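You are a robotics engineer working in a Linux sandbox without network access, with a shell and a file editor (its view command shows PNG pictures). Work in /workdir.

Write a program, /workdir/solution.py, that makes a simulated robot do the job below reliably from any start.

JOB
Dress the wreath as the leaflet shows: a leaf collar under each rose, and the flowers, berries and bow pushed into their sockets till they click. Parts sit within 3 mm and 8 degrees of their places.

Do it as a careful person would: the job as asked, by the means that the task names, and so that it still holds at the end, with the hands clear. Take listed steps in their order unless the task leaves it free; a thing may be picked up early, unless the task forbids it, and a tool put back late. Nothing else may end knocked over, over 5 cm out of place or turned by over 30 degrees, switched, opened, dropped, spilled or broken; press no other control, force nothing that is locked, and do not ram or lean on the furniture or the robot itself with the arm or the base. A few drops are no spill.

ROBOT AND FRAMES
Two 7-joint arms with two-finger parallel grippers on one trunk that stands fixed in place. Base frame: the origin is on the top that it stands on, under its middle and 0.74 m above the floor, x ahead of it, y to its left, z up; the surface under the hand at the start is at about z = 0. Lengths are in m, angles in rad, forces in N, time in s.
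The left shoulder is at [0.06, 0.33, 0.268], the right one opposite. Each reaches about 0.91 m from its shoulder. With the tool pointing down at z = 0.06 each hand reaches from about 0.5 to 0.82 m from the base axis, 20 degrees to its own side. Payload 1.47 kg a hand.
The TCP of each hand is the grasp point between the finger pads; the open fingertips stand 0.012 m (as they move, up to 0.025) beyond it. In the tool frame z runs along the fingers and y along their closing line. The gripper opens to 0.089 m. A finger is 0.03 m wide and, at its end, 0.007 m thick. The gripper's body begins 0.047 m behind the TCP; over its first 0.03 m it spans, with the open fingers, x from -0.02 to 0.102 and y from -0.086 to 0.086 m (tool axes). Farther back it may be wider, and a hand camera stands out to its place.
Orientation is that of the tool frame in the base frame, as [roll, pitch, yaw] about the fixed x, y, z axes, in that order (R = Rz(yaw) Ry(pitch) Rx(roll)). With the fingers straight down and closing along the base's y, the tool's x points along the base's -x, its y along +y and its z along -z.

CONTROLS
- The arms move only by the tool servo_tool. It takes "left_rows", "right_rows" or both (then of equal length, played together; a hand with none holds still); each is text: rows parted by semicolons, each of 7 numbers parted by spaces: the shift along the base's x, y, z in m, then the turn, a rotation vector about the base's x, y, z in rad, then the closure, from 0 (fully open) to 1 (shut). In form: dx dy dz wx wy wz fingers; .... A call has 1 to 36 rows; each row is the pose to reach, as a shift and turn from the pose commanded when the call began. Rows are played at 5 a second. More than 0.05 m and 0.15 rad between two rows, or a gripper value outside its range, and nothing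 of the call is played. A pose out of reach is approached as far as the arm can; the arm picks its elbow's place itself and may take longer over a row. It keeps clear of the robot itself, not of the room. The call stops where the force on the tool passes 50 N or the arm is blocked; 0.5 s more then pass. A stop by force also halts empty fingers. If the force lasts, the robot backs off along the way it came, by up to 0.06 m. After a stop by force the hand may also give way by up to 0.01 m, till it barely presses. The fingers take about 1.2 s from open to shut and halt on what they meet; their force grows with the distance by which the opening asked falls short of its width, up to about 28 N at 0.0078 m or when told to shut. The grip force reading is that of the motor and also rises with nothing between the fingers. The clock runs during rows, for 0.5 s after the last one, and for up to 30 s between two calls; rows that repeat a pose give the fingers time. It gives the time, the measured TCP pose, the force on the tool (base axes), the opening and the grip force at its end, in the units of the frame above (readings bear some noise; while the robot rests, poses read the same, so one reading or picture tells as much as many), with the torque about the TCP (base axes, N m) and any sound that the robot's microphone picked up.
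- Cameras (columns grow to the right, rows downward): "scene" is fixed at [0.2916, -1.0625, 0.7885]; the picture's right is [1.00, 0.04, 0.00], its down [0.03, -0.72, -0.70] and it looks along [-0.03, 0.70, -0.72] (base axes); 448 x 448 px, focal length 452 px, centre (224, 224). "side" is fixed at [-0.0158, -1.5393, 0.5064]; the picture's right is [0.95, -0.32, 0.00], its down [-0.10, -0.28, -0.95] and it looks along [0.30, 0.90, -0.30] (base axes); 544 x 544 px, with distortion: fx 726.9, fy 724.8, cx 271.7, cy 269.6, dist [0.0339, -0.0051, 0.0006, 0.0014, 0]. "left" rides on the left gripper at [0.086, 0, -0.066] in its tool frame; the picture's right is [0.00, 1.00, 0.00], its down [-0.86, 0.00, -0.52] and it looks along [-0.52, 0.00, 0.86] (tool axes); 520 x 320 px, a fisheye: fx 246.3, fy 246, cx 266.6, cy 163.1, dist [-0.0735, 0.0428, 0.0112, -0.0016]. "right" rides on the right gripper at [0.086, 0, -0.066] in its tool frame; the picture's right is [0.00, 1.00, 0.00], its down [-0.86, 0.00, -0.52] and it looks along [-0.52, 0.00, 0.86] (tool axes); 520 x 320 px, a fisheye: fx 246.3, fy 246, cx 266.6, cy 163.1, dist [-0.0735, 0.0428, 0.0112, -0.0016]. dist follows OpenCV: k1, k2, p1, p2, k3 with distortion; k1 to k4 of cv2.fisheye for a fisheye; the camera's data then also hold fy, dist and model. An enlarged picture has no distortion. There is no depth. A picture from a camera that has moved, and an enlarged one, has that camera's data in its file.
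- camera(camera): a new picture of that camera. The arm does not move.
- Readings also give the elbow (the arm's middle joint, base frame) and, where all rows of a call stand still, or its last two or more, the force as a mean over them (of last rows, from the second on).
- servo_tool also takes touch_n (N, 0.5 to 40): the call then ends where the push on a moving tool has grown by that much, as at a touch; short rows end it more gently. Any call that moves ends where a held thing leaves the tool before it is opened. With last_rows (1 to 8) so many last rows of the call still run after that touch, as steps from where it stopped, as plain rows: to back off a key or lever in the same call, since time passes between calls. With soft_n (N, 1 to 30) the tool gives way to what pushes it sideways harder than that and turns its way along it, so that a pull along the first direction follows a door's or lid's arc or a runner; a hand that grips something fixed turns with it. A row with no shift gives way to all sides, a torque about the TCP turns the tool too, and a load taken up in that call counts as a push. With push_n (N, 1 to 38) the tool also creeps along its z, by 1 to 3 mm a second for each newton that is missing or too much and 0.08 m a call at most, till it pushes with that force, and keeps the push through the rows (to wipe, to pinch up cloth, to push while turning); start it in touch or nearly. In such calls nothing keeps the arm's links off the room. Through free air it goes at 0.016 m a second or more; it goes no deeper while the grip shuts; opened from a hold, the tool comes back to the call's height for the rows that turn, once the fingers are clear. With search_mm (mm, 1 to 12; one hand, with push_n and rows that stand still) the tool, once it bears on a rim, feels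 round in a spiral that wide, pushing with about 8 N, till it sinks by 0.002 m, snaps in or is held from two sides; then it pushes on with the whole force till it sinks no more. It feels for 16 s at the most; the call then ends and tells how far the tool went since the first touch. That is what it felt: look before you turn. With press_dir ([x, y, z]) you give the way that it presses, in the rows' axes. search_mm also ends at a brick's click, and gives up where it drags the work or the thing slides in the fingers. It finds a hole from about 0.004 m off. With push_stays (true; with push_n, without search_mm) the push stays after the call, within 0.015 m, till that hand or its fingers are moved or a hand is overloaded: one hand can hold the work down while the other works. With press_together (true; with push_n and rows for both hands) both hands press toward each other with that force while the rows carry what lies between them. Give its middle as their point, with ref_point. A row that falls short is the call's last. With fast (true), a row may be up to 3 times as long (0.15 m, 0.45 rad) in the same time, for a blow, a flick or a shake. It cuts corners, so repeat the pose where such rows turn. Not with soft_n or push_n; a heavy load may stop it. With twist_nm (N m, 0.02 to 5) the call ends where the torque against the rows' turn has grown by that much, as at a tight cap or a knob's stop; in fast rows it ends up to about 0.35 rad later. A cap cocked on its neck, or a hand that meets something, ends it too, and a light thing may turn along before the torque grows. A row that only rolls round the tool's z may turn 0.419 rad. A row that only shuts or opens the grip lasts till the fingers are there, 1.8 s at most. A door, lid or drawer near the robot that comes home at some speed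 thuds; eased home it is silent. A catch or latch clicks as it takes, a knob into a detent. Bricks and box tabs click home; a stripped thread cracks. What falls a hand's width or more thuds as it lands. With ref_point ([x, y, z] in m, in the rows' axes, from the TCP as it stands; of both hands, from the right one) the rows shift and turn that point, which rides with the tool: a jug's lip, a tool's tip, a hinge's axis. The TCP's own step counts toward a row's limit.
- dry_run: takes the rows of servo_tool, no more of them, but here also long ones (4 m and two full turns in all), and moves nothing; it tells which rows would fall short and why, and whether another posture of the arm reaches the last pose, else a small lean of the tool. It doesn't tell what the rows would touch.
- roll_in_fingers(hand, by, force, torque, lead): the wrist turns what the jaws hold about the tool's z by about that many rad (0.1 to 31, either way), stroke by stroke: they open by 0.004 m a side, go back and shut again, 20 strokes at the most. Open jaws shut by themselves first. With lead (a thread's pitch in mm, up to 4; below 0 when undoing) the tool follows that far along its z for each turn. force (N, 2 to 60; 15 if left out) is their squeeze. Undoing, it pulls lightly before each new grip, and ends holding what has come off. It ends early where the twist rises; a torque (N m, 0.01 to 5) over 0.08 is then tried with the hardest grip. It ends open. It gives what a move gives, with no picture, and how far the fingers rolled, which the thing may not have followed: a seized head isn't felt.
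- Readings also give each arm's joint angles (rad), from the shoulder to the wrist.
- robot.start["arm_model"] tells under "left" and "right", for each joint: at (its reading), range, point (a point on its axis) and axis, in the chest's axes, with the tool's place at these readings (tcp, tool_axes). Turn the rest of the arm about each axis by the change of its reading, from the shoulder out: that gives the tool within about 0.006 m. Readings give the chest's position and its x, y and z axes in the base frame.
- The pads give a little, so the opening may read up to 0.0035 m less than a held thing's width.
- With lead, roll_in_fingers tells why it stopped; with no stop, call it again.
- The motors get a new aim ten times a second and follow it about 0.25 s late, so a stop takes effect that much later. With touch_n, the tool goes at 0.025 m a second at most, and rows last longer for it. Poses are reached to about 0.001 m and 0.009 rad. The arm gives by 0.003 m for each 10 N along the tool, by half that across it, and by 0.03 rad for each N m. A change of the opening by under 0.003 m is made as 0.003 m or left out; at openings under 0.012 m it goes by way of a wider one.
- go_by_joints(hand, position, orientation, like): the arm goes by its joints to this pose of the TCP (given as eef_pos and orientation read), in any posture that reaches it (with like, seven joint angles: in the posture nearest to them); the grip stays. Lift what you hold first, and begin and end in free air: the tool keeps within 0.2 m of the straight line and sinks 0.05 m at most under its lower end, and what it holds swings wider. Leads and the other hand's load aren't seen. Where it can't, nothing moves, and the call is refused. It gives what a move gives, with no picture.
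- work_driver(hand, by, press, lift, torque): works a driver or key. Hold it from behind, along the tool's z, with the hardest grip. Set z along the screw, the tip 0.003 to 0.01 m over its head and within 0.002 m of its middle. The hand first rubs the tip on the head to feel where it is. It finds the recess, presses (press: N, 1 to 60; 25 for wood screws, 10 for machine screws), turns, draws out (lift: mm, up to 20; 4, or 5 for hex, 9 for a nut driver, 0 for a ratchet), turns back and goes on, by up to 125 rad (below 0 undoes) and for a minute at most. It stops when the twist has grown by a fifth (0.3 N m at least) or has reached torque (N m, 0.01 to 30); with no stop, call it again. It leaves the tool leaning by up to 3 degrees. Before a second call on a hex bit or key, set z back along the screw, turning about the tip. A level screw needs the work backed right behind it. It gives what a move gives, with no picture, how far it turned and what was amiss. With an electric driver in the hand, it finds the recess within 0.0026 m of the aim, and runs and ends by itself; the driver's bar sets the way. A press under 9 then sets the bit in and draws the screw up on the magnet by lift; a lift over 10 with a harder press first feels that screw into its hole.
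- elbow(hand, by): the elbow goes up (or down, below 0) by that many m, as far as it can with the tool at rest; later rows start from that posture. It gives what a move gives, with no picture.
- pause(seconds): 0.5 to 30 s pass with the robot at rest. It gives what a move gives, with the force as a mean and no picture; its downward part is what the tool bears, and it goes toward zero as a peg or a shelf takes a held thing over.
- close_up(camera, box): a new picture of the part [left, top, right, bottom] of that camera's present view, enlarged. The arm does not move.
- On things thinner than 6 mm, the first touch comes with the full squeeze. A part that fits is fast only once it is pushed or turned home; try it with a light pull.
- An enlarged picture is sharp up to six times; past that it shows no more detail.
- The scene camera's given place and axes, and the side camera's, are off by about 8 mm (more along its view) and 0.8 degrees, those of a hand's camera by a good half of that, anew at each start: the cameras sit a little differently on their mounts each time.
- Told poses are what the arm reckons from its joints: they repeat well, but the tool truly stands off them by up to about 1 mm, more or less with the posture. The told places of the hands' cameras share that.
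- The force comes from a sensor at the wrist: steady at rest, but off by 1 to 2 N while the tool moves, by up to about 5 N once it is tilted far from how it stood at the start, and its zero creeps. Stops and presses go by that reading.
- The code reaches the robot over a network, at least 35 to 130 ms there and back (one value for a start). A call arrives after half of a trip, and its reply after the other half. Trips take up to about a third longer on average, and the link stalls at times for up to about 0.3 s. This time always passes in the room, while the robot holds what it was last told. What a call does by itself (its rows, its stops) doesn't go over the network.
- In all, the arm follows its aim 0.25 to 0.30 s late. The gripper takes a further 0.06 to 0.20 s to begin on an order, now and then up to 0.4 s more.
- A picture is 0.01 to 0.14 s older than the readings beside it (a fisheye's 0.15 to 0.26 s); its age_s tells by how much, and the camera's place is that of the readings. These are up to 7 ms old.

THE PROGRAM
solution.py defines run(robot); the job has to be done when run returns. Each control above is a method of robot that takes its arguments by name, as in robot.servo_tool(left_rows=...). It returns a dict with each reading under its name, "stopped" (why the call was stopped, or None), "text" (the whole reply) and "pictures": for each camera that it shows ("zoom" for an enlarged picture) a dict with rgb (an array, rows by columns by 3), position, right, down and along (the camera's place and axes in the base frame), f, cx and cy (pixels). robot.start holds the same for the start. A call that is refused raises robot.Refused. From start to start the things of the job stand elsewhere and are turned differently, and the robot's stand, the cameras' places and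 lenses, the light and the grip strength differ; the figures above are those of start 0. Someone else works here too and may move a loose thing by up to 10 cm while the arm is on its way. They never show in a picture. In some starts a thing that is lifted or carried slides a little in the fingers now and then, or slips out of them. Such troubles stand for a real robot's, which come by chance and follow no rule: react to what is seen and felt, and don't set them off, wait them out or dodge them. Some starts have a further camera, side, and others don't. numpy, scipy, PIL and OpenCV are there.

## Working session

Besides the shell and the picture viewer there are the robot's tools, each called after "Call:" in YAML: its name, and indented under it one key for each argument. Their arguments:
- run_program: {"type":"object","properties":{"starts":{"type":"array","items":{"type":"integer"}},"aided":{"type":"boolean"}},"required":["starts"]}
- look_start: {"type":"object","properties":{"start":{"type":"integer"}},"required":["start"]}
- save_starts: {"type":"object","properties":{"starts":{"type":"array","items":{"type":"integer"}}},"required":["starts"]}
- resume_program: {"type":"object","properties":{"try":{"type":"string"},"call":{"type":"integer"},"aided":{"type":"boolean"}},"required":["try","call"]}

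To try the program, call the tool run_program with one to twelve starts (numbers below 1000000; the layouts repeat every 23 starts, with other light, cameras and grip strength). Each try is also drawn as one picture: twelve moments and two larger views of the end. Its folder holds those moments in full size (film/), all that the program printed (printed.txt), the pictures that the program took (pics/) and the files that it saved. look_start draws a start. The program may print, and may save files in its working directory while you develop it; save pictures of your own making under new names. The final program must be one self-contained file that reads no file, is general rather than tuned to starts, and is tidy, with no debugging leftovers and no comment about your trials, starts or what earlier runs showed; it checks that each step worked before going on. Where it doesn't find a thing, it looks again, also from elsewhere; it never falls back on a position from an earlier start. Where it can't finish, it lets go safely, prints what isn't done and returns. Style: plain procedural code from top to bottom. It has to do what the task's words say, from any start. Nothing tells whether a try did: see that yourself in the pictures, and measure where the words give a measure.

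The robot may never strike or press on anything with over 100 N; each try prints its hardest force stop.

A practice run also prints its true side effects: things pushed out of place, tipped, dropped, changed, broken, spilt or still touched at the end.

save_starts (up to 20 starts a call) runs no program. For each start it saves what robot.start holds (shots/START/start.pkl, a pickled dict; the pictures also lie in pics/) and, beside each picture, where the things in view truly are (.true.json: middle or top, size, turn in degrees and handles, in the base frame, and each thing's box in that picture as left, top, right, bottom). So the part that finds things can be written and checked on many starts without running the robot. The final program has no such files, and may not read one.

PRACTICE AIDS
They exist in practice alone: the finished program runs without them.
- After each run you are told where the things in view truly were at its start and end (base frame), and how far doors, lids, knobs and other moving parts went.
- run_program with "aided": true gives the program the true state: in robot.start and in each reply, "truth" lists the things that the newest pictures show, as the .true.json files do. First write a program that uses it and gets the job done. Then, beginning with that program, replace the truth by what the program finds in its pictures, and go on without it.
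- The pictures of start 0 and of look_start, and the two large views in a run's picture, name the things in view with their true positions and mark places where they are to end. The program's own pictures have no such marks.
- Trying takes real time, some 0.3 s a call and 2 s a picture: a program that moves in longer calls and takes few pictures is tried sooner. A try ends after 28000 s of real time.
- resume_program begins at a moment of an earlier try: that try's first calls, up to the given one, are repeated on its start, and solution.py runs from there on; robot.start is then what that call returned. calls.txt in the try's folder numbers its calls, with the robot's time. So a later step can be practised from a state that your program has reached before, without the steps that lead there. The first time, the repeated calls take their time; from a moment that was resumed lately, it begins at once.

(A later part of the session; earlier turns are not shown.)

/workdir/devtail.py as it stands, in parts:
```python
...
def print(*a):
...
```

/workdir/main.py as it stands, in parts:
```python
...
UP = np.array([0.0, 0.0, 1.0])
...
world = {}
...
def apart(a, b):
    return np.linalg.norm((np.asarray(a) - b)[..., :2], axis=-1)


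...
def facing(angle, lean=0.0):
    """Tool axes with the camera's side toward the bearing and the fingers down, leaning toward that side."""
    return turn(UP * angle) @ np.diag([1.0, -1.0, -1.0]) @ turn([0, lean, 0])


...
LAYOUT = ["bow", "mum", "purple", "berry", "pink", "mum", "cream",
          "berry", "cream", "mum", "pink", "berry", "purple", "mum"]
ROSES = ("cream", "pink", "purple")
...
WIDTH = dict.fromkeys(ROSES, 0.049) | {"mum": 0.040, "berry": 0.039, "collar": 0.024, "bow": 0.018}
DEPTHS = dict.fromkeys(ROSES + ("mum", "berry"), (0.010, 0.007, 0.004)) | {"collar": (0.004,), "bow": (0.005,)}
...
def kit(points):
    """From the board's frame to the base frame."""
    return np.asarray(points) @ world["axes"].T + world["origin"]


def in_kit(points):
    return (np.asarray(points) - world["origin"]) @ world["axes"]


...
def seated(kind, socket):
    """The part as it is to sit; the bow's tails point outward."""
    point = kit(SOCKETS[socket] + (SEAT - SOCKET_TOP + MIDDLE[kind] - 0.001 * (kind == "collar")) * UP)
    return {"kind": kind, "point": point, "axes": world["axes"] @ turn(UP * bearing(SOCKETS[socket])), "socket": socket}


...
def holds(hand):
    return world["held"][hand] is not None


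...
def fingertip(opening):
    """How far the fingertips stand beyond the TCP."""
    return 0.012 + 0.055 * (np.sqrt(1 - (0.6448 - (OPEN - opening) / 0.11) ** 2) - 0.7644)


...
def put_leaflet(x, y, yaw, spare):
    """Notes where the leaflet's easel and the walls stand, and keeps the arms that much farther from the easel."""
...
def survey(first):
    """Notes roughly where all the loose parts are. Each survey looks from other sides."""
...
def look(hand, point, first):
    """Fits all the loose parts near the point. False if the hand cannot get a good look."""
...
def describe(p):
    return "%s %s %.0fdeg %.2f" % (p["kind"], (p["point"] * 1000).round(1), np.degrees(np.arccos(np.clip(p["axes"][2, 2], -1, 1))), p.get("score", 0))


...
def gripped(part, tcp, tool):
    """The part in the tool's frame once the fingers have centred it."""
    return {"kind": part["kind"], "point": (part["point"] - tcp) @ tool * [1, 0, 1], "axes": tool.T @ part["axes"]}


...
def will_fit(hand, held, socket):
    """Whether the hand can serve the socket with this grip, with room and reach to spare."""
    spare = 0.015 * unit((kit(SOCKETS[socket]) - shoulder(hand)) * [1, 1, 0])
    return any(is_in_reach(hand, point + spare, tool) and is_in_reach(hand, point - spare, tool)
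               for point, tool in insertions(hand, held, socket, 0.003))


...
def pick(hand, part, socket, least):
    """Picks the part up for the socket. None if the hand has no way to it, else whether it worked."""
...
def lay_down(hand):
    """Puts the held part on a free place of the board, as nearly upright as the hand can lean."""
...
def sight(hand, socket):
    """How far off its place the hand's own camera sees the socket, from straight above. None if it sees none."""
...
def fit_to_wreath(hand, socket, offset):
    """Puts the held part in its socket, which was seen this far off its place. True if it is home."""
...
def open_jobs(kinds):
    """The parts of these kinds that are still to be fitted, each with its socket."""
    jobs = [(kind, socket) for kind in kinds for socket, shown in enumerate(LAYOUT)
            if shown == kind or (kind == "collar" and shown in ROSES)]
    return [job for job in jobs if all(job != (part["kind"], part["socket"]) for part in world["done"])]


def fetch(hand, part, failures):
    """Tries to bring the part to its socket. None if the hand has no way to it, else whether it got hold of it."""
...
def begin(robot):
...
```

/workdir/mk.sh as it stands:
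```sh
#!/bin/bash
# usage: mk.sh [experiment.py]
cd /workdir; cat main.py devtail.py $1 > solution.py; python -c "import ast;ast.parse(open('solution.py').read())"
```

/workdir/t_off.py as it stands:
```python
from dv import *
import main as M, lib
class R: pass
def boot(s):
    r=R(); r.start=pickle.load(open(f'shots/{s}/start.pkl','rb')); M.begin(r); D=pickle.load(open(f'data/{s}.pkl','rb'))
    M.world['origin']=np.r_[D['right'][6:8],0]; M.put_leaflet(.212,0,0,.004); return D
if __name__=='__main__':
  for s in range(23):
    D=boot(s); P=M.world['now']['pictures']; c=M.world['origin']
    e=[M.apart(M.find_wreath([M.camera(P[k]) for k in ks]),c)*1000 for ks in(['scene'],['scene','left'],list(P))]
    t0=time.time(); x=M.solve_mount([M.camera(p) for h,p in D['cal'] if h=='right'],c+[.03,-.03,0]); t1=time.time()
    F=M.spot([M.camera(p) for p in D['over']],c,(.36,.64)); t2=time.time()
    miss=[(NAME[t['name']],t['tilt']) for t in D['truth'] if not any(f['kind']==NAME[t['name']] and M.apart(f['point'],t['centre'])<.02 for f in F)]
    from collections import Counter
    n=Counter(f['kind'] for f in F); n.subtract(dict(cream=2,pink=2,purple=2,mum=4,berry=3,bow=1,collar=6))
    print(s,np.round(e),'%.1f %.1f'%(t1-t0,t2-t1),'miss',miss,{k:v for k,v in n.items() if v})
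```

```bash
cd /workdir && cat > ed.py <<'E'
class Ed:
    def __init__(s,path='main.py'): s.path=path; s.s=open(path).read()
    def rep(s,a,b,n=1):
        assert s.s.count(a)>=1,a
        assert n==0 or s.s.count(a)==1,('several',a)
        s.s=s.s.replace(a,b)
    def between(s,a,b,new):
        i=s.s.index(a); j=s.s.index(b,i); s.s=s.s[:i]+new+s.s[j:]
    def save(s): open(s.path,'w').write(s.s)
E
python - <<'E'
from ed import Ed
e=Ed()
e.rep('''            world["fallen"] = held["kind"], place
''','''            world["parts"].append({"kind": held["kind"], "point": place + 0.02 * UP, "axes": np.eye(3), "score": 1})
''')
e.rep('offset = sight(hand, socket) if attempt else offset','offset = sight(hand, socket) if attempt or offset is None else offset')
e.between('def fetch(','def begin(robot)','''def fetch(hand, part, failures):
    """Tries to bring the part to its socket. None if the hand has no way to it, else whether it got hold of it."""
    kind = part["kind"]
    socket = (max if hand == "left" else min)(socket for _, socket in open_jobs([kind]))
    can_fit = hand == "right" or kind == "collar"
    offset = sight(hand, socket) if can_fit else None
    if not look(hand, part["point"], 0.25 * failures):
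        return None
    near = [other for other in world["parts"] if other["kind"] == kind and apart(other["point"], part["point"]) < 0.04]
    if not near:
        return False
    part = min(near, key=lambda other: apart(other["point"], part["point"]))
    picked = pick(hand, part, socket, 0.0015 - 0.001 * failures)
    if holds(hand) and can_fit and fit_to_wreath(hand, socket, offset):
        world["done"].append(seated(kind, socket))
        print("%s in socket %d at %.0f s" % (kind, socket, world["now"]["clock"]))
    elif holds(hand):
        lay_down(hand)
    return picked


def find_fallen():
    """Looks for a part that has slipped out of the fingers: first where it fell, then everywhere."""
    (kind, point), world["fallen"] = world["fallen"], None
    known = [part["point"] for part in world["parts"] if part["kind"] == kind]
    look("right", point, 0) or look("left", point, 0)
    if not any(part["kind"] == kind and all(apart(part["point"], old) > 0.03 for old in known) for part in world["parts"]):
        survey(0.35)


def do_step(step):
    """Fits all the parts of the kinds that make one step of the leaflet. True if none is left."""
    tried, surveys = [], 0

    def failures(part):
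        return sum(apart(part["point"], point) < 0.03 for point in tried)

    def rank(part):
        is_on_wreath = apart(part["point"], world["origin"]) < 0.16
        return (part["score"] < 0.55, failures(part), not is_on_wreath, kinds.index(part["kind"]),
                apart(part["point"], kit([0, 0.15, 0])))

    for _ in range(20 + 4 * len(open_jobs(step))):
        kinds = [kind for kind, _ in open_jobs(step)]
        if not kinds or any(world["held"].values()):
            break
        if world["fallen"]:
            find_fallen()
        wanted = [part for part in world["parts"] if part["kind"] in kinds and failures(part) < 4]
        if not wanted:
            surveys += 1
            if surveys > 4:
                break
            survey(0.7 * surveys)
            continue
        part = min(wanted, key=rank)
        print(describe(part), failures(part))
        far = part["kind"] == "collar" and in_kit(part["point"])[1] > 0.36
        for hand in ("left", "right") if far else ("right", "left"):
            picked = fetch(hand, part, failures(part))
            if picked is not None:
                break
        if not picked:
            tried.append(part["point"])
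    return not open_jobs(step)


''')
e.rep('''serves[key] = socket is not None and will_fit(''','''serves[key] = will_fit(''')
e.save()
E
./mk.sh; cat > t_plan.py <<'E'
from t_off import *
from main import *
D=boot(0); world['origin']=np.array([.33,-.24,0]); put_leaflet(.212,0,0,.004)
for k,kind in enumerate(LAYOUT):
    world['done']=[seated('collar',j) for j in range(14) if LAYOUT[j] in ROSES]+[seated(LAYOUT[j],j) for j in range(14) if j!=k and (LAYOUT[j] in ROSES or kind not in ROSES)]
    t=time.time(); out=[]
    for spin in (0,np.pi) if kind=='bow' else (0,):
      for askew in np.arange(-5,6)*np.pi/18:
        tool=facing(spin+np.pi/2,askew); part={'kind':kind,'point':np.zeros(3),'axes':np.eye(3)}
        if will_fit('right',gripped(part,-(fingertip(WIDTH[kind])-DEPTHS[kind][0])*tool[:,2],tool),k): out.append(round(np.degrees(askew)))
    print(k,kind,out,'%.1f'%(time.time()-t))
for hand in ('right','left'):
  for k in (2,4,6,8,10,12):
    world['done']=[seated('collar',j) for j in range(14) if LAYOUT[j] in ROSES and j!=k]; out=[]
    for askew in (0,.2,-.2):
        tool=facing(np.pi/2,askew); part={'kind':'collar','point':np.zeros(3),'axes':np.eye(3)}
        if will_fit(hand,gripped(part,-(fingertip(.024)-.004+.015*abs(askew))*tool[:,2],tool),k): out.append(askew)
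    print(hand,k,out)
E
python t_plan.py
```

```text
0 bow [30, 40, 50, -40, -30] 5.5
1 mum [-30, 30, 40] 2.8
2 purple [-50, -40, -30, -20, -10, 10, 20, 30, 40, 50] 1.2
3 berry [-30, -20, -10, 0, 10, 20] 3.5
4 pink [-50, -40, -30, -20, -10, 0, 10, 20, 30, 40, 50] 1.6
5 mum [-30, -20, -10, 0, 10, 20, 30, 40] 3.3
6 cream [-50, -40, -30, -20, -10, 0, 10, 20, 30, 40, 50] 1.3
7 berry [-30, -20, -10, 0, 10, 20, 30, 40] 3.8
8 cream [-50, -40, -30, -20, -10, 0, 10, 20, 30, 40, 50] 1.2
9 mum [-30, -20, -10, 0, 10, 20, 30, 40] 3.1
10 pink [-50, -40, -30, -20, -10, 0, 10, 20, 30, 40, 50] 1.3
11 berry [-30, -20, -10, 0, 10, 20, 30, 40] 2.8
12 purple [-50, -40, -30, -20, -10, 0, 10, 20, 30, 40, 50] 0.8
13 mum [-30, -20, -10, 10, 20] 2.7
right 2 [0.2, -0.2]
right 4 [0, 0.2, -0.2]
right 6 [0, 0.2, -0.2]
right 8 [0, 0.2, -0.2]
right 10 [0, 0.2, -0.2]
right 12 [0, 0.2, -0.2]
left 2 [0.2, -0.2]
left 4 []
left 6 [0.2, -0.2]
left 8 [0, 0.2, -0.2]
left 10 [0, 0.2, -0.2]
left 12 [0, 0.2, -0.2]
```

```bash
cd /workdir && wc -l main.py devtail.py && cat mk.sh && sed -n 1,420p main.py
```

```text
 1265 main.py
   88 devtail.py
 1353 total
#!/bin/bash
# usage: mk.sh [experiment.py]
cd /workdir; cat main.py devtail.py $1 > solution.py; python -c "import ast;ast.parse(open('solution.py').read())"
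"""Dresses the wreath as its leaflet shows.

The hand cameras are calibrated on the wreath's sockets. Each part is then found by its colour, its outline is
fitted in pictures from several sides, and it is picked up. Collars are slipped over their sockets. For the other
parts the left camera first measures the stem in the right hand; then it is pushed into its socket till it clicks.
A part that lies the wrong way up is laid down, turned a good way, and picked up again.

A pose is a point and a matrix whose columns are the thing's axes. A part's z runs from its stem to its head.
"""
import heapq
import itertools

import cv2
import numpy as np
from scipy.optimize import least_squares
from scipy.spatial.distance import cdist
from scipy.spatial.transform import Rotation

UP = np.array([0.0, 0.0, 1.0])
MM = 0.001
OPEN = 0.0888
world = {}


# ---------------------------------------------------------------- geometry

def unit(v):
    return np.asarray(v, float) / np.linalg.norm(v)


def turn(v):
    return cv2.Rodrigues(np.asarray(v, float))[0]


def turn_between(a, b):
    return Rotation.from_matrix(b @ a.T).as_rotvec()


def heading(angle):
    return np.array([np.cos(angle), np.sin(angle), 0.0])


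def bearing(v):
    return np.arctan2(v[1], v[0])


def circle(n):
    return np.arange(n) * 2 * np.pi / n


def apart(a, b):
    return np.linalg.norm((np.asarray(a) - b)[..., :2], axis=-1)


def swing(a, b):
    """The shortest rotation that takes direction a to direction b."""
    axis = np.cross(a, b)
    if np.linalg.norm(axis) < 1e-9:
        return np.eye(3) if a @ b > 0 else turn(np.pi * unit(np.cross(a, [0.6, 0.8, 0.1])))
    return turn(unit(axis) * np.arctan2(np.linalg.norm(axis), a @ b))


def facing(angle, lean=0.0):
    """Tool axes with the camera's side toward the bearing and the fingers down, leaning toward that side."""
    return turn(UP * angle) @ np.diag([1.0, -1.0, -1.0]) @ turn([0, lean, 0])


def lean_of(axes):
    return np.arccos(np.clip(-axes[2, 2], -1, 1))


def lathe(*profile):
    """Points on a round body, from pairs of radius and height in millimetres."""
    return np.array([r * heading(a) + h * UP for r, h in profile for a in circle(20)]) * MM


def slab(*corners):
    """Points of a body that is symmetric in y, in millimetres."""
    return np.array([(x, side * y, z) for x, y, z in corners for side in (1, -1)]) * MM


def ribbons(angle, *line):
    return [("head", slab(p, q, np.add(p, (0, 0, 0.6))) @ turn(UP * a).T)
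            for a in (angle, -angle) for p, q in zip(line, line[1:])]


# ---------------------------------------------------------------- the kit

# What the leaflet shows in each socket, going round from the teal patch.
LAYOUT = ["bow", "mum", "purple", "berry", "pink", "mum", "cream",
          "berry", "cream", "mum", "pink", "berry", "purple", "mum"]
ROSES = ("cream", "pink", "purple")
STEPS = [("collar",), ROSES, ("bow", "berry", "mum")]

# The board with its fittings and the room's corner, from the table under the wreath's middle.
SOCKET_TOP, SEAT, BOARD_TOP = 0.046, 0.031, 0.009
SOCKETS = np.array([0.13 * heading(np.pi + a) + SOCKET_TOP * UP
                    for a in np.r_[0, np.linspace(0.5838, 2 * np.pi - 0.5838, 13)]])
HOLDERS = np.array([(140, 170), (-140, 170), (140, -170), (-140, -170), (135, -250), (135, -335), (135, -420),
                    (50, -245), (50, -330), (50, -415), (-35, -240), (-35, -320), (-35, -400), (-115, -310)]) * MM
BOARD = np.array([0.175, 0.46])
CORNER = np.array([0.40, 0.68, 0])

# Each part as convex pieces, from the tip of its stem.
STEM = [("stem", lathe((1.4, 0), (2.5, 2), (2.5, 15)))]
CALYX = [("stem", lathe((7.5, 15), (9.5, 20)))]
ROSE = STEM + CALYX + [("head", lathe((16, 20), (20.5, 25), (26.3, 35), (19, 42), (4, 46)))]
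SHAPES = {
    "cream": ROSE, "pink": ROSE, "purple": ROSE,
    "mum": STEM + CALYX + [("head", lathe((17, 20), (20, 25), (16.5, 33), (13, 36), (4, 39)))],
    "berry": STEM + [("stem", lathe((7.5, 15), (11.5, 20.5))),
                     ("head", lathe((15.5, 20.5), (18.4, 26), (14, 36), (3, 43)))],
    "collar": [("head", lathe((12, 0), (12, 14)))]
    + [("head", slab((12, 4, 2), (21.5, 11.5, 3.5), (31.5, 7, 3.5), (39, 0, 3.5)) @ turn(UP * a).T)
       for a in circle(10)],
    "bow": STEM + [("head", slab((-7.5, 7, 18), (7.5, 7, 18), (-7.5, 7, 36), (7.5, 7, 36)))]
    + ribbons(1.61, (5.5, 5, 28.5), (37.5, 15.5, 36.5), (44, 17, 33), (46.5, 17.5, 26), (44.5, 17, 20.5),
              (34.5, 14, 17), (5, 5, 27))
    + ribbons(0.5, (7.5, 3.5, 25), (26, 7, 18), (46, 9.5, 20.5)),
}
# The height of a part's middle, its width in the fingers, how far the fingertips may go past its middle,
# and the area of its outline.
MIDDLE = dict.fromkeys(ROSES, 0.034) | {"mum": 0.027, "berry": 0.027, "collar": 0.010, "bow": 0.031}
WIDTH = dict.fromkeys(ROSES, 0.049) | {"mum": 0.040, "berry": 0.039, "collar": 0.024, "bow": 0.018}
DEPTHS = dict.fromkeys(ROSES + ("mum", "berry"), (0.010, 0.007, 0.004)) | {"collar": (0.004,), "bow": (0.005,)}
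AREA = dict.fromkeys(ROSES, 15.5e-4) | {"mum": 8.7e-4, "berry": 8e-4, "collar": 24e-4, "bow": 15e-4}


def kit(points):
    """From the board's frame to the base frame."""
    return np.asarray(points) @ world["axes"].T + world["origin"]


def in_kit(points):
    return (np.asarray(points) - world["origin"]) @ world["axes"]


def floor(points):
    return BOARD_TOP * (abs(in_kit(points)[..., :2]) < BOARD + 0.002).all(-1)


def corners(part):
    points = np.vstack([piece for _, piece in SHAPES[part["kind"]]])
    return (points - MIDDLE[part["kind"]] * UP) @ part["axes"].T + part["point"]


def seated(kind, socket):
    """The part as it is to sit; the bow's tails point outward."""
    point = kit(SOCKETS[socket] + (SEAT - SOCKET_TOP + MIDDLE[kind] - 0.001 * (kind == "collar")) * UP)
    return {"kind": kind, "point": point, "axes": world["axes"] @ turn(UP * bearing(SOCKETS[socket])), "socket": socket}


# ---------------------------------------------------------------- pictures

def call(name, **arguments):
    """Calls the robot, keeps its readings, and notes where a part leaves the fingers."""
    reply = getattr(world["robot"], name)(**arguments)
    world["now"].update(reply)
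    for hand, held in world["held"].items():
        if held and (f"({hand} hand): the held thing left" in reply["text"] or width_of(hand) < 0.001):
            print("   lost the", held["kind"], pose(hand)[0].round(3))
            world["held"][hand], world["fallen"] = None, (held["kind"], pose(hand)[0])
    return reply


def holds(hand):
    return world["held"][hand] is not None


def width_of(hand):
    return world["now"][hand + "_grip_width"]


def pose(hand):
    now = world["now"]
    axes = Rotation.from_euler("xyz", now[hand + "_orientation"]).as_matrix()
    return now[hand + "_eef_pos"] - world["offset"][hand], axes


def tints(rgb):
    """Green over red, blue over green and brightness, as logarithms and relative to the wooden board."""
    f = np.log(blur(rgb.astype(np.float32), 0.6) + 8)
    f = np.dstack([f[..., 1] - f[..., 0], f[..., 2] - f[..., 1], f.mean(2)])
    wood = f[(abs(f[..., 0] + 0.2) < 0.2) & (abs(f[..., 1] + 0.35) < 0.25) & (f[..., 2] > 4.2)]
    if len(wood) < 500:
        return f - np.float32([-0.19, -0.36, 5.0])
    return f - np.float32([np.percentile(wood[:, i], q) for i, q in enumerate((50, 35, 50))])


def camera(picture):
    cam = {"position": np.array(picture["position"]),
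           "axes": np.stack([picture["right"], picture["down"], picture["along"]], 1),
           "f": np.array([picture["f"], picture.get("fy", picture["f"])]),
           "centre": np.array([picture["cx"], picture["cy"]]) - 0.5, "tints": tints(picture["rgb"])}
    if picture.get("model") == "fisheye":
        cam["fisheye"] = [*picture["dist"][::-1], 1]
    return cam


def remounted(cam, mount):
    return cam | {"position": cam["position"] + cam["axes"] @ mount[:3], "axes": cam["axes"] @ turn(mount[3:6])}


def seen_from(cam, point, axes):
    return cam | {"position": (cam["position"] - point) @ axes, "axes": axes.T @ cam["axes"]}


def project(cam, points):
    c = (np.asarray(points) - cam["position"]) @ cam["axes"]
    if "fisheye" in cam:
        r = np.hypot(c[..., 0], c[..., 1]) + 1e-12
        angle = np.arctan2(r, c[..., 2])
        scale = angle * np.polyval(cam["fisheye"], angle ** 2) / r
    else:
        scale = 1 / np.maximum(c[..., 2], 1e-3)
    return c[..., :2] * scale[..., None] * cam["f"] + cam["centre"]


def snap(hand, point=None, radius=None):
    """A picture from a hand's camera: its whole view, or enlarged round a point."""
    call("pause", seconds=0.5)
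    if point is None:
        picture = call("camera", camera=hand)["pictures"][hand]
    else:
        lens, (tcp, axes) = world["lens"][hand], pose(hand)
        local, size = (point - tcp) @ axes, np.array(lens["tints"].shape[1::-1])
        half = min(radius / np.linalg.norm(local - lens["position"]) * lens["f"][0], size[1] / 2)
        middle = np.clip(project(lens, local), half, size - half)
        box = [int(round(v)) for v in (*(middle - half), *(middle + half))]
        picture = call("close_up", camera=hand, box=box)["pictures"]["zoom"]
    cam = remounted(camera(picture), world["mount"][hand])
    return cam | {"position": cam["position"] - world["offset"][hand]}


def plane(centre, half, res, axes=np.eye(3)):
    u, v = (np.arange(-int(h / res), int(h / res) + 1) * res for h in np.broadcast_to(half, 2))
    return centre + u[None, :, None] * axes[:, 0] + v[:, None, None] * axes[:, 1]


def patch(cam, points):
    """The tints at a grid of points; what the picture does not show comes out black."""
    uv = project(cam, points).astype(np.float32)
    return cv2.remap(cam["tints"], uv[..., 0], uv[..., 1], cv2.INTER_LINEAR, borderValue=(0.2, 0.5, -3))


def blur(image, sigma):
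    return cv2.GaussianBlur(image, (0, 0), sigma)


def ramp(x, width):
    return np.clip(0.5 + x / width, 0, 1)


def colours(tint, res):
    """How well each pixel matches each kind of part, a stem, and bare wood."""
    a, b, light = cv2.split(tint)
    lit = ramp(light + 1.9, 0.3)
    c = {"purple": ramp(b - 0.45, 0.15) * ramp(b + 1.35 * a, 0.2) * ramp(0.05 - a, 0.1),
         "pink": ramp(-a - 0.25, 0.1) * ramp(b + 0.25 * a - 0.17, 0.06) * ramp(-b - 1.35 * a, 0.2),
         "berry": ramp(-a - 0.6, 0.2) * ramp(0.17 - 0.25 * a - b, 0.06) * ramp(b + 0.25, 0.2),
         "mum": ramp(0.25 * light - b - 0.3, 0.12) * ramp(0.05 - a, 0.1),
         "bow": ramp(a - 0.27, 0.15) * ramp(b + 0.15 * a, 0.1) * lit,
         "collar": ramp(a - 0.17, 0.1) * ramp(0.1 - 0.3 * a - b, 0.1) * lit,
         "stem": ramp(a - 0.1, 0.1) * ramp(0.35 - b, 0.1) * ramp(-0.5 - light, 0.3) * ramp(0.75 - a, 0.1)}
    plain = ramp(light + 1.5, 0.3) * np.clip(1 - sum(c.values()), 0, 1)

    # Cream is only a little paler than the wood round it, so its petals' edges count too.
    box = np.ones((int(0.0035 / res) * 2 + 1,) * 2, np.uint8)
    pale = np.uint8(np.clip(128 + 600 * (a + 0.1 * b - 0.2 * light) * plain, 0, 255))
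    pale = (np.float32(pale) - cv2.medianBlur(pale, min(int(0.055 / res), 100) * 2 + 1)) / 600
    petals = cv2.erode(blur(abs(light - blur(light, 0.0015 / res)) * plain, 0.0015 / res), box)
    c["cream"] = plain * ramp(pale + 3 * np.minimum(petals, 0.03) - 0.065, 0.05)

    # A stem in shadow shows no green, but it is thin and dark.
    thin = ramp(cv2.morphologyEx(light, cv2.MORPH_BLACKHAT, box) - 0.45, 0.3)
    thin *= ramp(a + 0.1, 0.1) * ramp(-1 - light, 0.3)
    c["stem"] = np.maximum(c["stem"], 0.7 * thin)
    c["wood"] = plain * (1 - thin)
    return c


# ---------------------------------------------------------------- fitting a part's outline

def view(cam, kind, point, res):
    """A small pinhole view of the point, with the evidence for and against a part's head and its stem."""
    axes = swing(cam["axes"][:, 2], unit(point - cam["position"])) @ cam["axes"]
    tint = patch(cam, plane(point, {"bow": 0.07, "collar": 0.055}.get(kind, 0.047), res, axes))
    c = colours(tint, res)
    head, stem, wood = c[kind], c["stem"] * (1 - c[kind]), np.maximum(c["wood"] - c[kind], 0)
    return {"position": cam["position"], "axes": axes, "f": np.linalg.norm(point - cam["position"]) / res,
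            "centre": np.array(head.shape) // 2, "tints": tint, "head": (head - wood - 0.5 * stem) * res ** 2,
            "stem": 3 * (stem - wood - head) * res ** 2}


def match(kind, views, point, axes):
    """How well the part at this pose fills its outline in the views: about 1 for a good match."""
    names, pieces = zip(*SHAPES[kind])
    points = corners({"kind": kind, "point": point, "axes": axes})
    cuts = np.cumsum([len(piece) for piece in pieces])[:-1]
    total = 0
    for v in views:
        outlines = list(zip(names, np.split(np.rint(project(v, points) * 16).astype(np.int32), cuts)))
        if (v["position"] - point) @ axes[:, 2] < 0:
            outlines.reverse()
        labels = np.zeros(v["head"].shape, np.uint8)
        for name, outline in outlines:
            cv2.fillConvexPoly(labels, cv2.convexHull(outline), 1 if name == "head" else 2, shift=4)
        total += v["head"][labels == 1].sum() + v["stem"][labels == 2].sum()
    return total / len(views) / AREA[kind]


def climb(kind, views, point, axes, step, least, freedoms=6):
    """Improves a pose by ever smaller shifts, and turns about the part's middle and about its tip."""
    best = match(kind, views, point, axes)
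    while step >= least:
        before = best
        for move in np.eye(6)[:freedoms]:
            for pivot in (0, MIDDLE[kind]) if move[3:5].any() else (0,):
                for d in (step * move, -step * move):
                    turned = axes @ turn(d[3:] / 0.025)
                    shifted = point + d[:3] + pivot * (turned[:, 2] - axes[:, 2])
                    score = match(kind, views, shifted, turned)
                    if score > best:
                        best, point, axes = score, shifted, turned
                        break
        if best == before:
            step /= 2
    return best, point, axes


def fit(kind, cams, point, guess=np.eye(3)):
    """The pose of a part near the point, whichever way it lies."""
    views = [view(cam, kind, point, MM) for cam in cams]
    leans = [np.eye(3), turn([np.pi, 0, 0])] + [turn(heading(a) * t) for t in (0.6, 1.2, 1.8, 2.4) for a in circle(10)]
    if kind == "collar":
        starts, freedoms = [turn(UP * a / 10) for a in circle(3)], 6
    elif kind == "bow":
        starts, freedoms = [lean @ turn(UP * a) for lean in leans for a in circle(12)], 6
    else:
        starts, freedoms = leans, 5
        point = climb(kind, views, point, guess, 0.004, 0.002, 3)[1]
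    starts = sorted(starts, key=lambda axes: -match(kind, views, point, axes))[:10 if kind == "bow" else 4]
    fits = [climb(kind, views, point, axes, 0.004, 0.001, freedoms) for axes in [guess] + starts]
    _, point, axes = max(fits, key=lambda f: f[0])
    views = [view(cam, kind, point, 0.5 * MM) for cam in cams]
    score, point, axes = climb(kind, views, point, axes, 0.001, 0.0001, freedoms)
    return {"kind": kind, "point": point, "axes": axes, "score": score}


def spot(cams, centre, half):
    """The places near the centre where the pictures agree on a loose part's colour."""
    res, found = 0.0015, []
    for height, kinds in ((0.034, ROSES + ("mum", "berry", "bow")), (0.012, ("collar",))):
        grid = plane(np.r_[centre[:2], height], half, res)
        maps = []
        for cam in cams:
            rays = cam["position"] - grid
            steep = ramp(rays[..., 2] / np.linalg.norm(rays, axis=2) - 0.6, 0.15).astype(np.float32)
            maps.append({name: m * steep for name, m in colours(patch(cam, grid), res).items()})
        for kind in kinds:
            sigma = 0.2 * np.sqrt(AREA[kind]) / res * (1.5 if kind == "bow" else 1)
            known = sum(np.maximum(m[kind], m["wood"]) for m in maps)
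            vote = blur(sum(m[kind] for m in maps), sigma) / (blur(known, sigma) + 0.5)
            peaks = (vote == cv2.dilate(vote, np.ones((25, 25), np.uint8))) & (vote > (0.47 if kind == "cream" else 0.3))
            peaks[[0, -1]] = peaks[:, [0, -1]] = False
            found += [{"kind": kind, "point": p, "axes": np.eye(3), "score": v} for p, v in zip(grid[peaks], vote[peaks])]
    return [part for part in found if is_loose(part)]


def is_loose(part):
    """False for what is printed on the leaflet, belongs to the wreath or to the robot, or sits in its socket."""
    point, (foot, axes) = part["point"], world["leaflet"]
    across, behind = (point - foot) @ axes[:, 0], (point - foot) @ np.cross(UP, axes[:, 0])
    if behind > 0 and abs(across) < 0.21 + 0.6 * behind:
        return False
    if part["kind"] in ("collar", "cream", "bow") and 0.075 < apart(point, world["origin"]) < 0.17:
        return False
    if min(apart(point, shoulder("left")), apart(point, shoulder("right")), apart(point, np.zeros(3)) - 0.04) < 0.085:
        return False
    return all(apart(point, done["point"]) > 0.02 for done in world["done"] if done["kind"] == part["kind"])


# ---------------------------------------------------------------- the arms and the room round them

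OTHER = {"left": "right", "right": "left"}
BALL = 0.057
CRUISE = 0.085
STRIDES = np.array([0.9, 0.9, 0.9, 1.2, 1.2, 1.2, 3.2])


def shoulder(hand):
    return np.add(world["arms"][hand]["point"][0], world["now"]["chest position"])


def chain(hand, joints):
    """The tool's pose, and each joint's axis and pivot, at these joint angles."""
    arm = world["arms"][hand]
    rotation, shift, spindles, pivots = np.eye(3), np.array(world["now"]["chest position"]), [], []
    for axis, point, angle in zip(np.array(arm["axis"]), np.array(arm["point"]), joints - arm["at"]):
        spindles.append(rotation @ axis)
        pivots.append(rotation @ point + shift)
        rotation = rotation @ turn(axis * angle)
        shift = pivots[-1] - rotation @ point
    return rotation @ arm["tcp"] + shift, rotation @ np.transpose(arm["tool_axes"]), np.array(spindles), np.array(pivots)


def posture(hand, point, axes):
    """Joint angles for a pose with the elbow upright, or None if it is out of reach."""
    outward = bearing(point - 0.3 * axes[:, 2] - shoulder(hand))
    roll, sense = outward - bearing((swing(axes[:, 2], -UP) @ axes)[:, 0]), world["arms"][hand]["axis"][0][2]
    joints = np.array([outward * sense, 0, 0, 1.9, 0, 1.0, roll * sense])
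    for _ in range(40):
        tcp, tool, spindles, pivots = chain(hand, joints)
        error = np.r_[point - tcp, 0.3 * turn_between(tool, axes)]
        if np.linalg.norm(error) < 2e-4:
            joints[6] = (joints[6] + np.pi) % (2 * np.pi) - np.pi
            low, high = np.transpose(world["arms"][hand]["range"])
            return joints if (joints > low + 0.1).all() and (joints < high - 0.1).all() and joints[3] > 0.6 else None
        jacobian = np.vstack([np.cross(spindles, tcp - pivots).T, 0.3 * spindles.T]) * [1, 1, 0, 1, 1, 1, 1]
        step = jacobian.T @ np.linalg.solve(jacobian @ jacobian.T + 1e-4 * np.eye(6), error)
```

```bash
cd /workdir && cat devtail.py
```

```text
# ---- development logging (not part of the final program)
import pickle as _pickle, time as _time
_plain_call, _plain_run, _count = call, run, [0]
_CAP = [2600]


class _TimeUp(Exception):
    pass


def run(robot):
    try:
        _plain_run(robot)
    except _TimeUp:
        print("left over at the dev cap", [job for step in STEPS for job in open_jobs(step)])


def call(name, **arguments):
    _count[0] += 1
    if world["now"]["clock"] > _CAP[0]:
        raise _TimeUp()
    reply = _plain_call(name, **arguments)
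    import traceback
    who = ">".join(f.name for f in traceback.extract_stack()[-9:-1] if f.filename.endswith("solution.py") and f.name not in ("run", "follow"))
    now = world["now"]
    with open("log.txt", "a") as f:
        short = {k: (np.round(v, 3).tolist() if isinstance(v, list) else v if len(str(v)) < 70 else "%d rows, last %s" % (v.count(";") + 1, v.split(";")[-1])) for k, v in arguments.items()}
        f.write("#%d %.1f %s %s %s\n" % (_count[0], now["clock"], who, name, short))
        if name == "dry_run":
            if "every row" not in reply["text"]:
                f.write("    " + reply["text"][:400].replace("\n", " | ") + "\n")
        elif name not in ("camera", "close_up", "pause"):
            for hand in ("left", "right"):
                if hand + "_rows" in arguments or arguments.get("hand") == hand:
                    f.write("    %s pos %s rpy %s F %s T %s w %s q %s\n" % (hand, now[hand + "_eef_pos"], now[hand + "_orientation"], now[hand + "_ft_force"], now[hand + "_wrist_torque"], now[hand + "_grip_width"], now[hand + "_joint angles"]))
            for line in reply["text"].split("\n"):
                if not line.startswith(("left_", "right_", "clock", "chest", "stops so far", "left joints", "right joints")):
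                    f.write("    | " + line[:300] + "\n")
    if "leant" in reply["text"] or "blocked" in reply["text"] or "passed its limit" in reply["text"]:
        print("   !!! call", _count[0], who, [l[:150] for l in reply["text"].split("\n") if "leant" in l or "stopped" in l])
    return reply


_plain_print = print


def print(*a):
    if str(a[0]).startswith(("Not done", "The wreath", "left over", "   !!!")):
        _plain_print("#%d" % _count[0], *a)
    with open("out.txt", "a") as f:
        _plain_print("#%d" % _count[0], *a, file=f)
    with open("log.txt", "a") as f:
        _plain_print("  >>>", *a, file=f)


_plain_look, _plain_fit_stem, _plain_set_up = look, fit_stem, set_up


def _small(cams):
    return [c | {"tints": c["tints"].astype(np.float16)} for c in cams]


def look(*a):
    w = {k: v for k, v in world.items() if k not in ("robot", "now", "lens")}
    w["now"] = {k: v for k, v in world["now"].items() if k != "pictures"}
    w["lens"] = {h: c | {"tints": np.zeros(c["tints"].shape[:2] + (0,))} for h, c in world["lens"].items()}
    _pickle.dump(w, open("ck_%d.pkl" % _count[0], "wb"))
    return _plain_look(*a)


def fit_stem(held, cams, width):
    part = _plain_fit_stem(held, cams, width)
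    _pickle.dump((held, _small(cams), part, width), open("stem_%d.pkl" % _count[0], "wb"))
    return part


def resume_from(path):
    def run(robot):
        world.update(_pickle.load(open("/workdir/runs/" + path, "rb")), robot=robot)
        world["now"].update(robot.start)
        _count[0] = int(path.split("_")[-1][:-4])
        dress()
        for hand in OTHER:
            travel(hand, *parking(hand))
        print("left over", [job for step in STEPS for job in open_jobs(step)])
    return run
```

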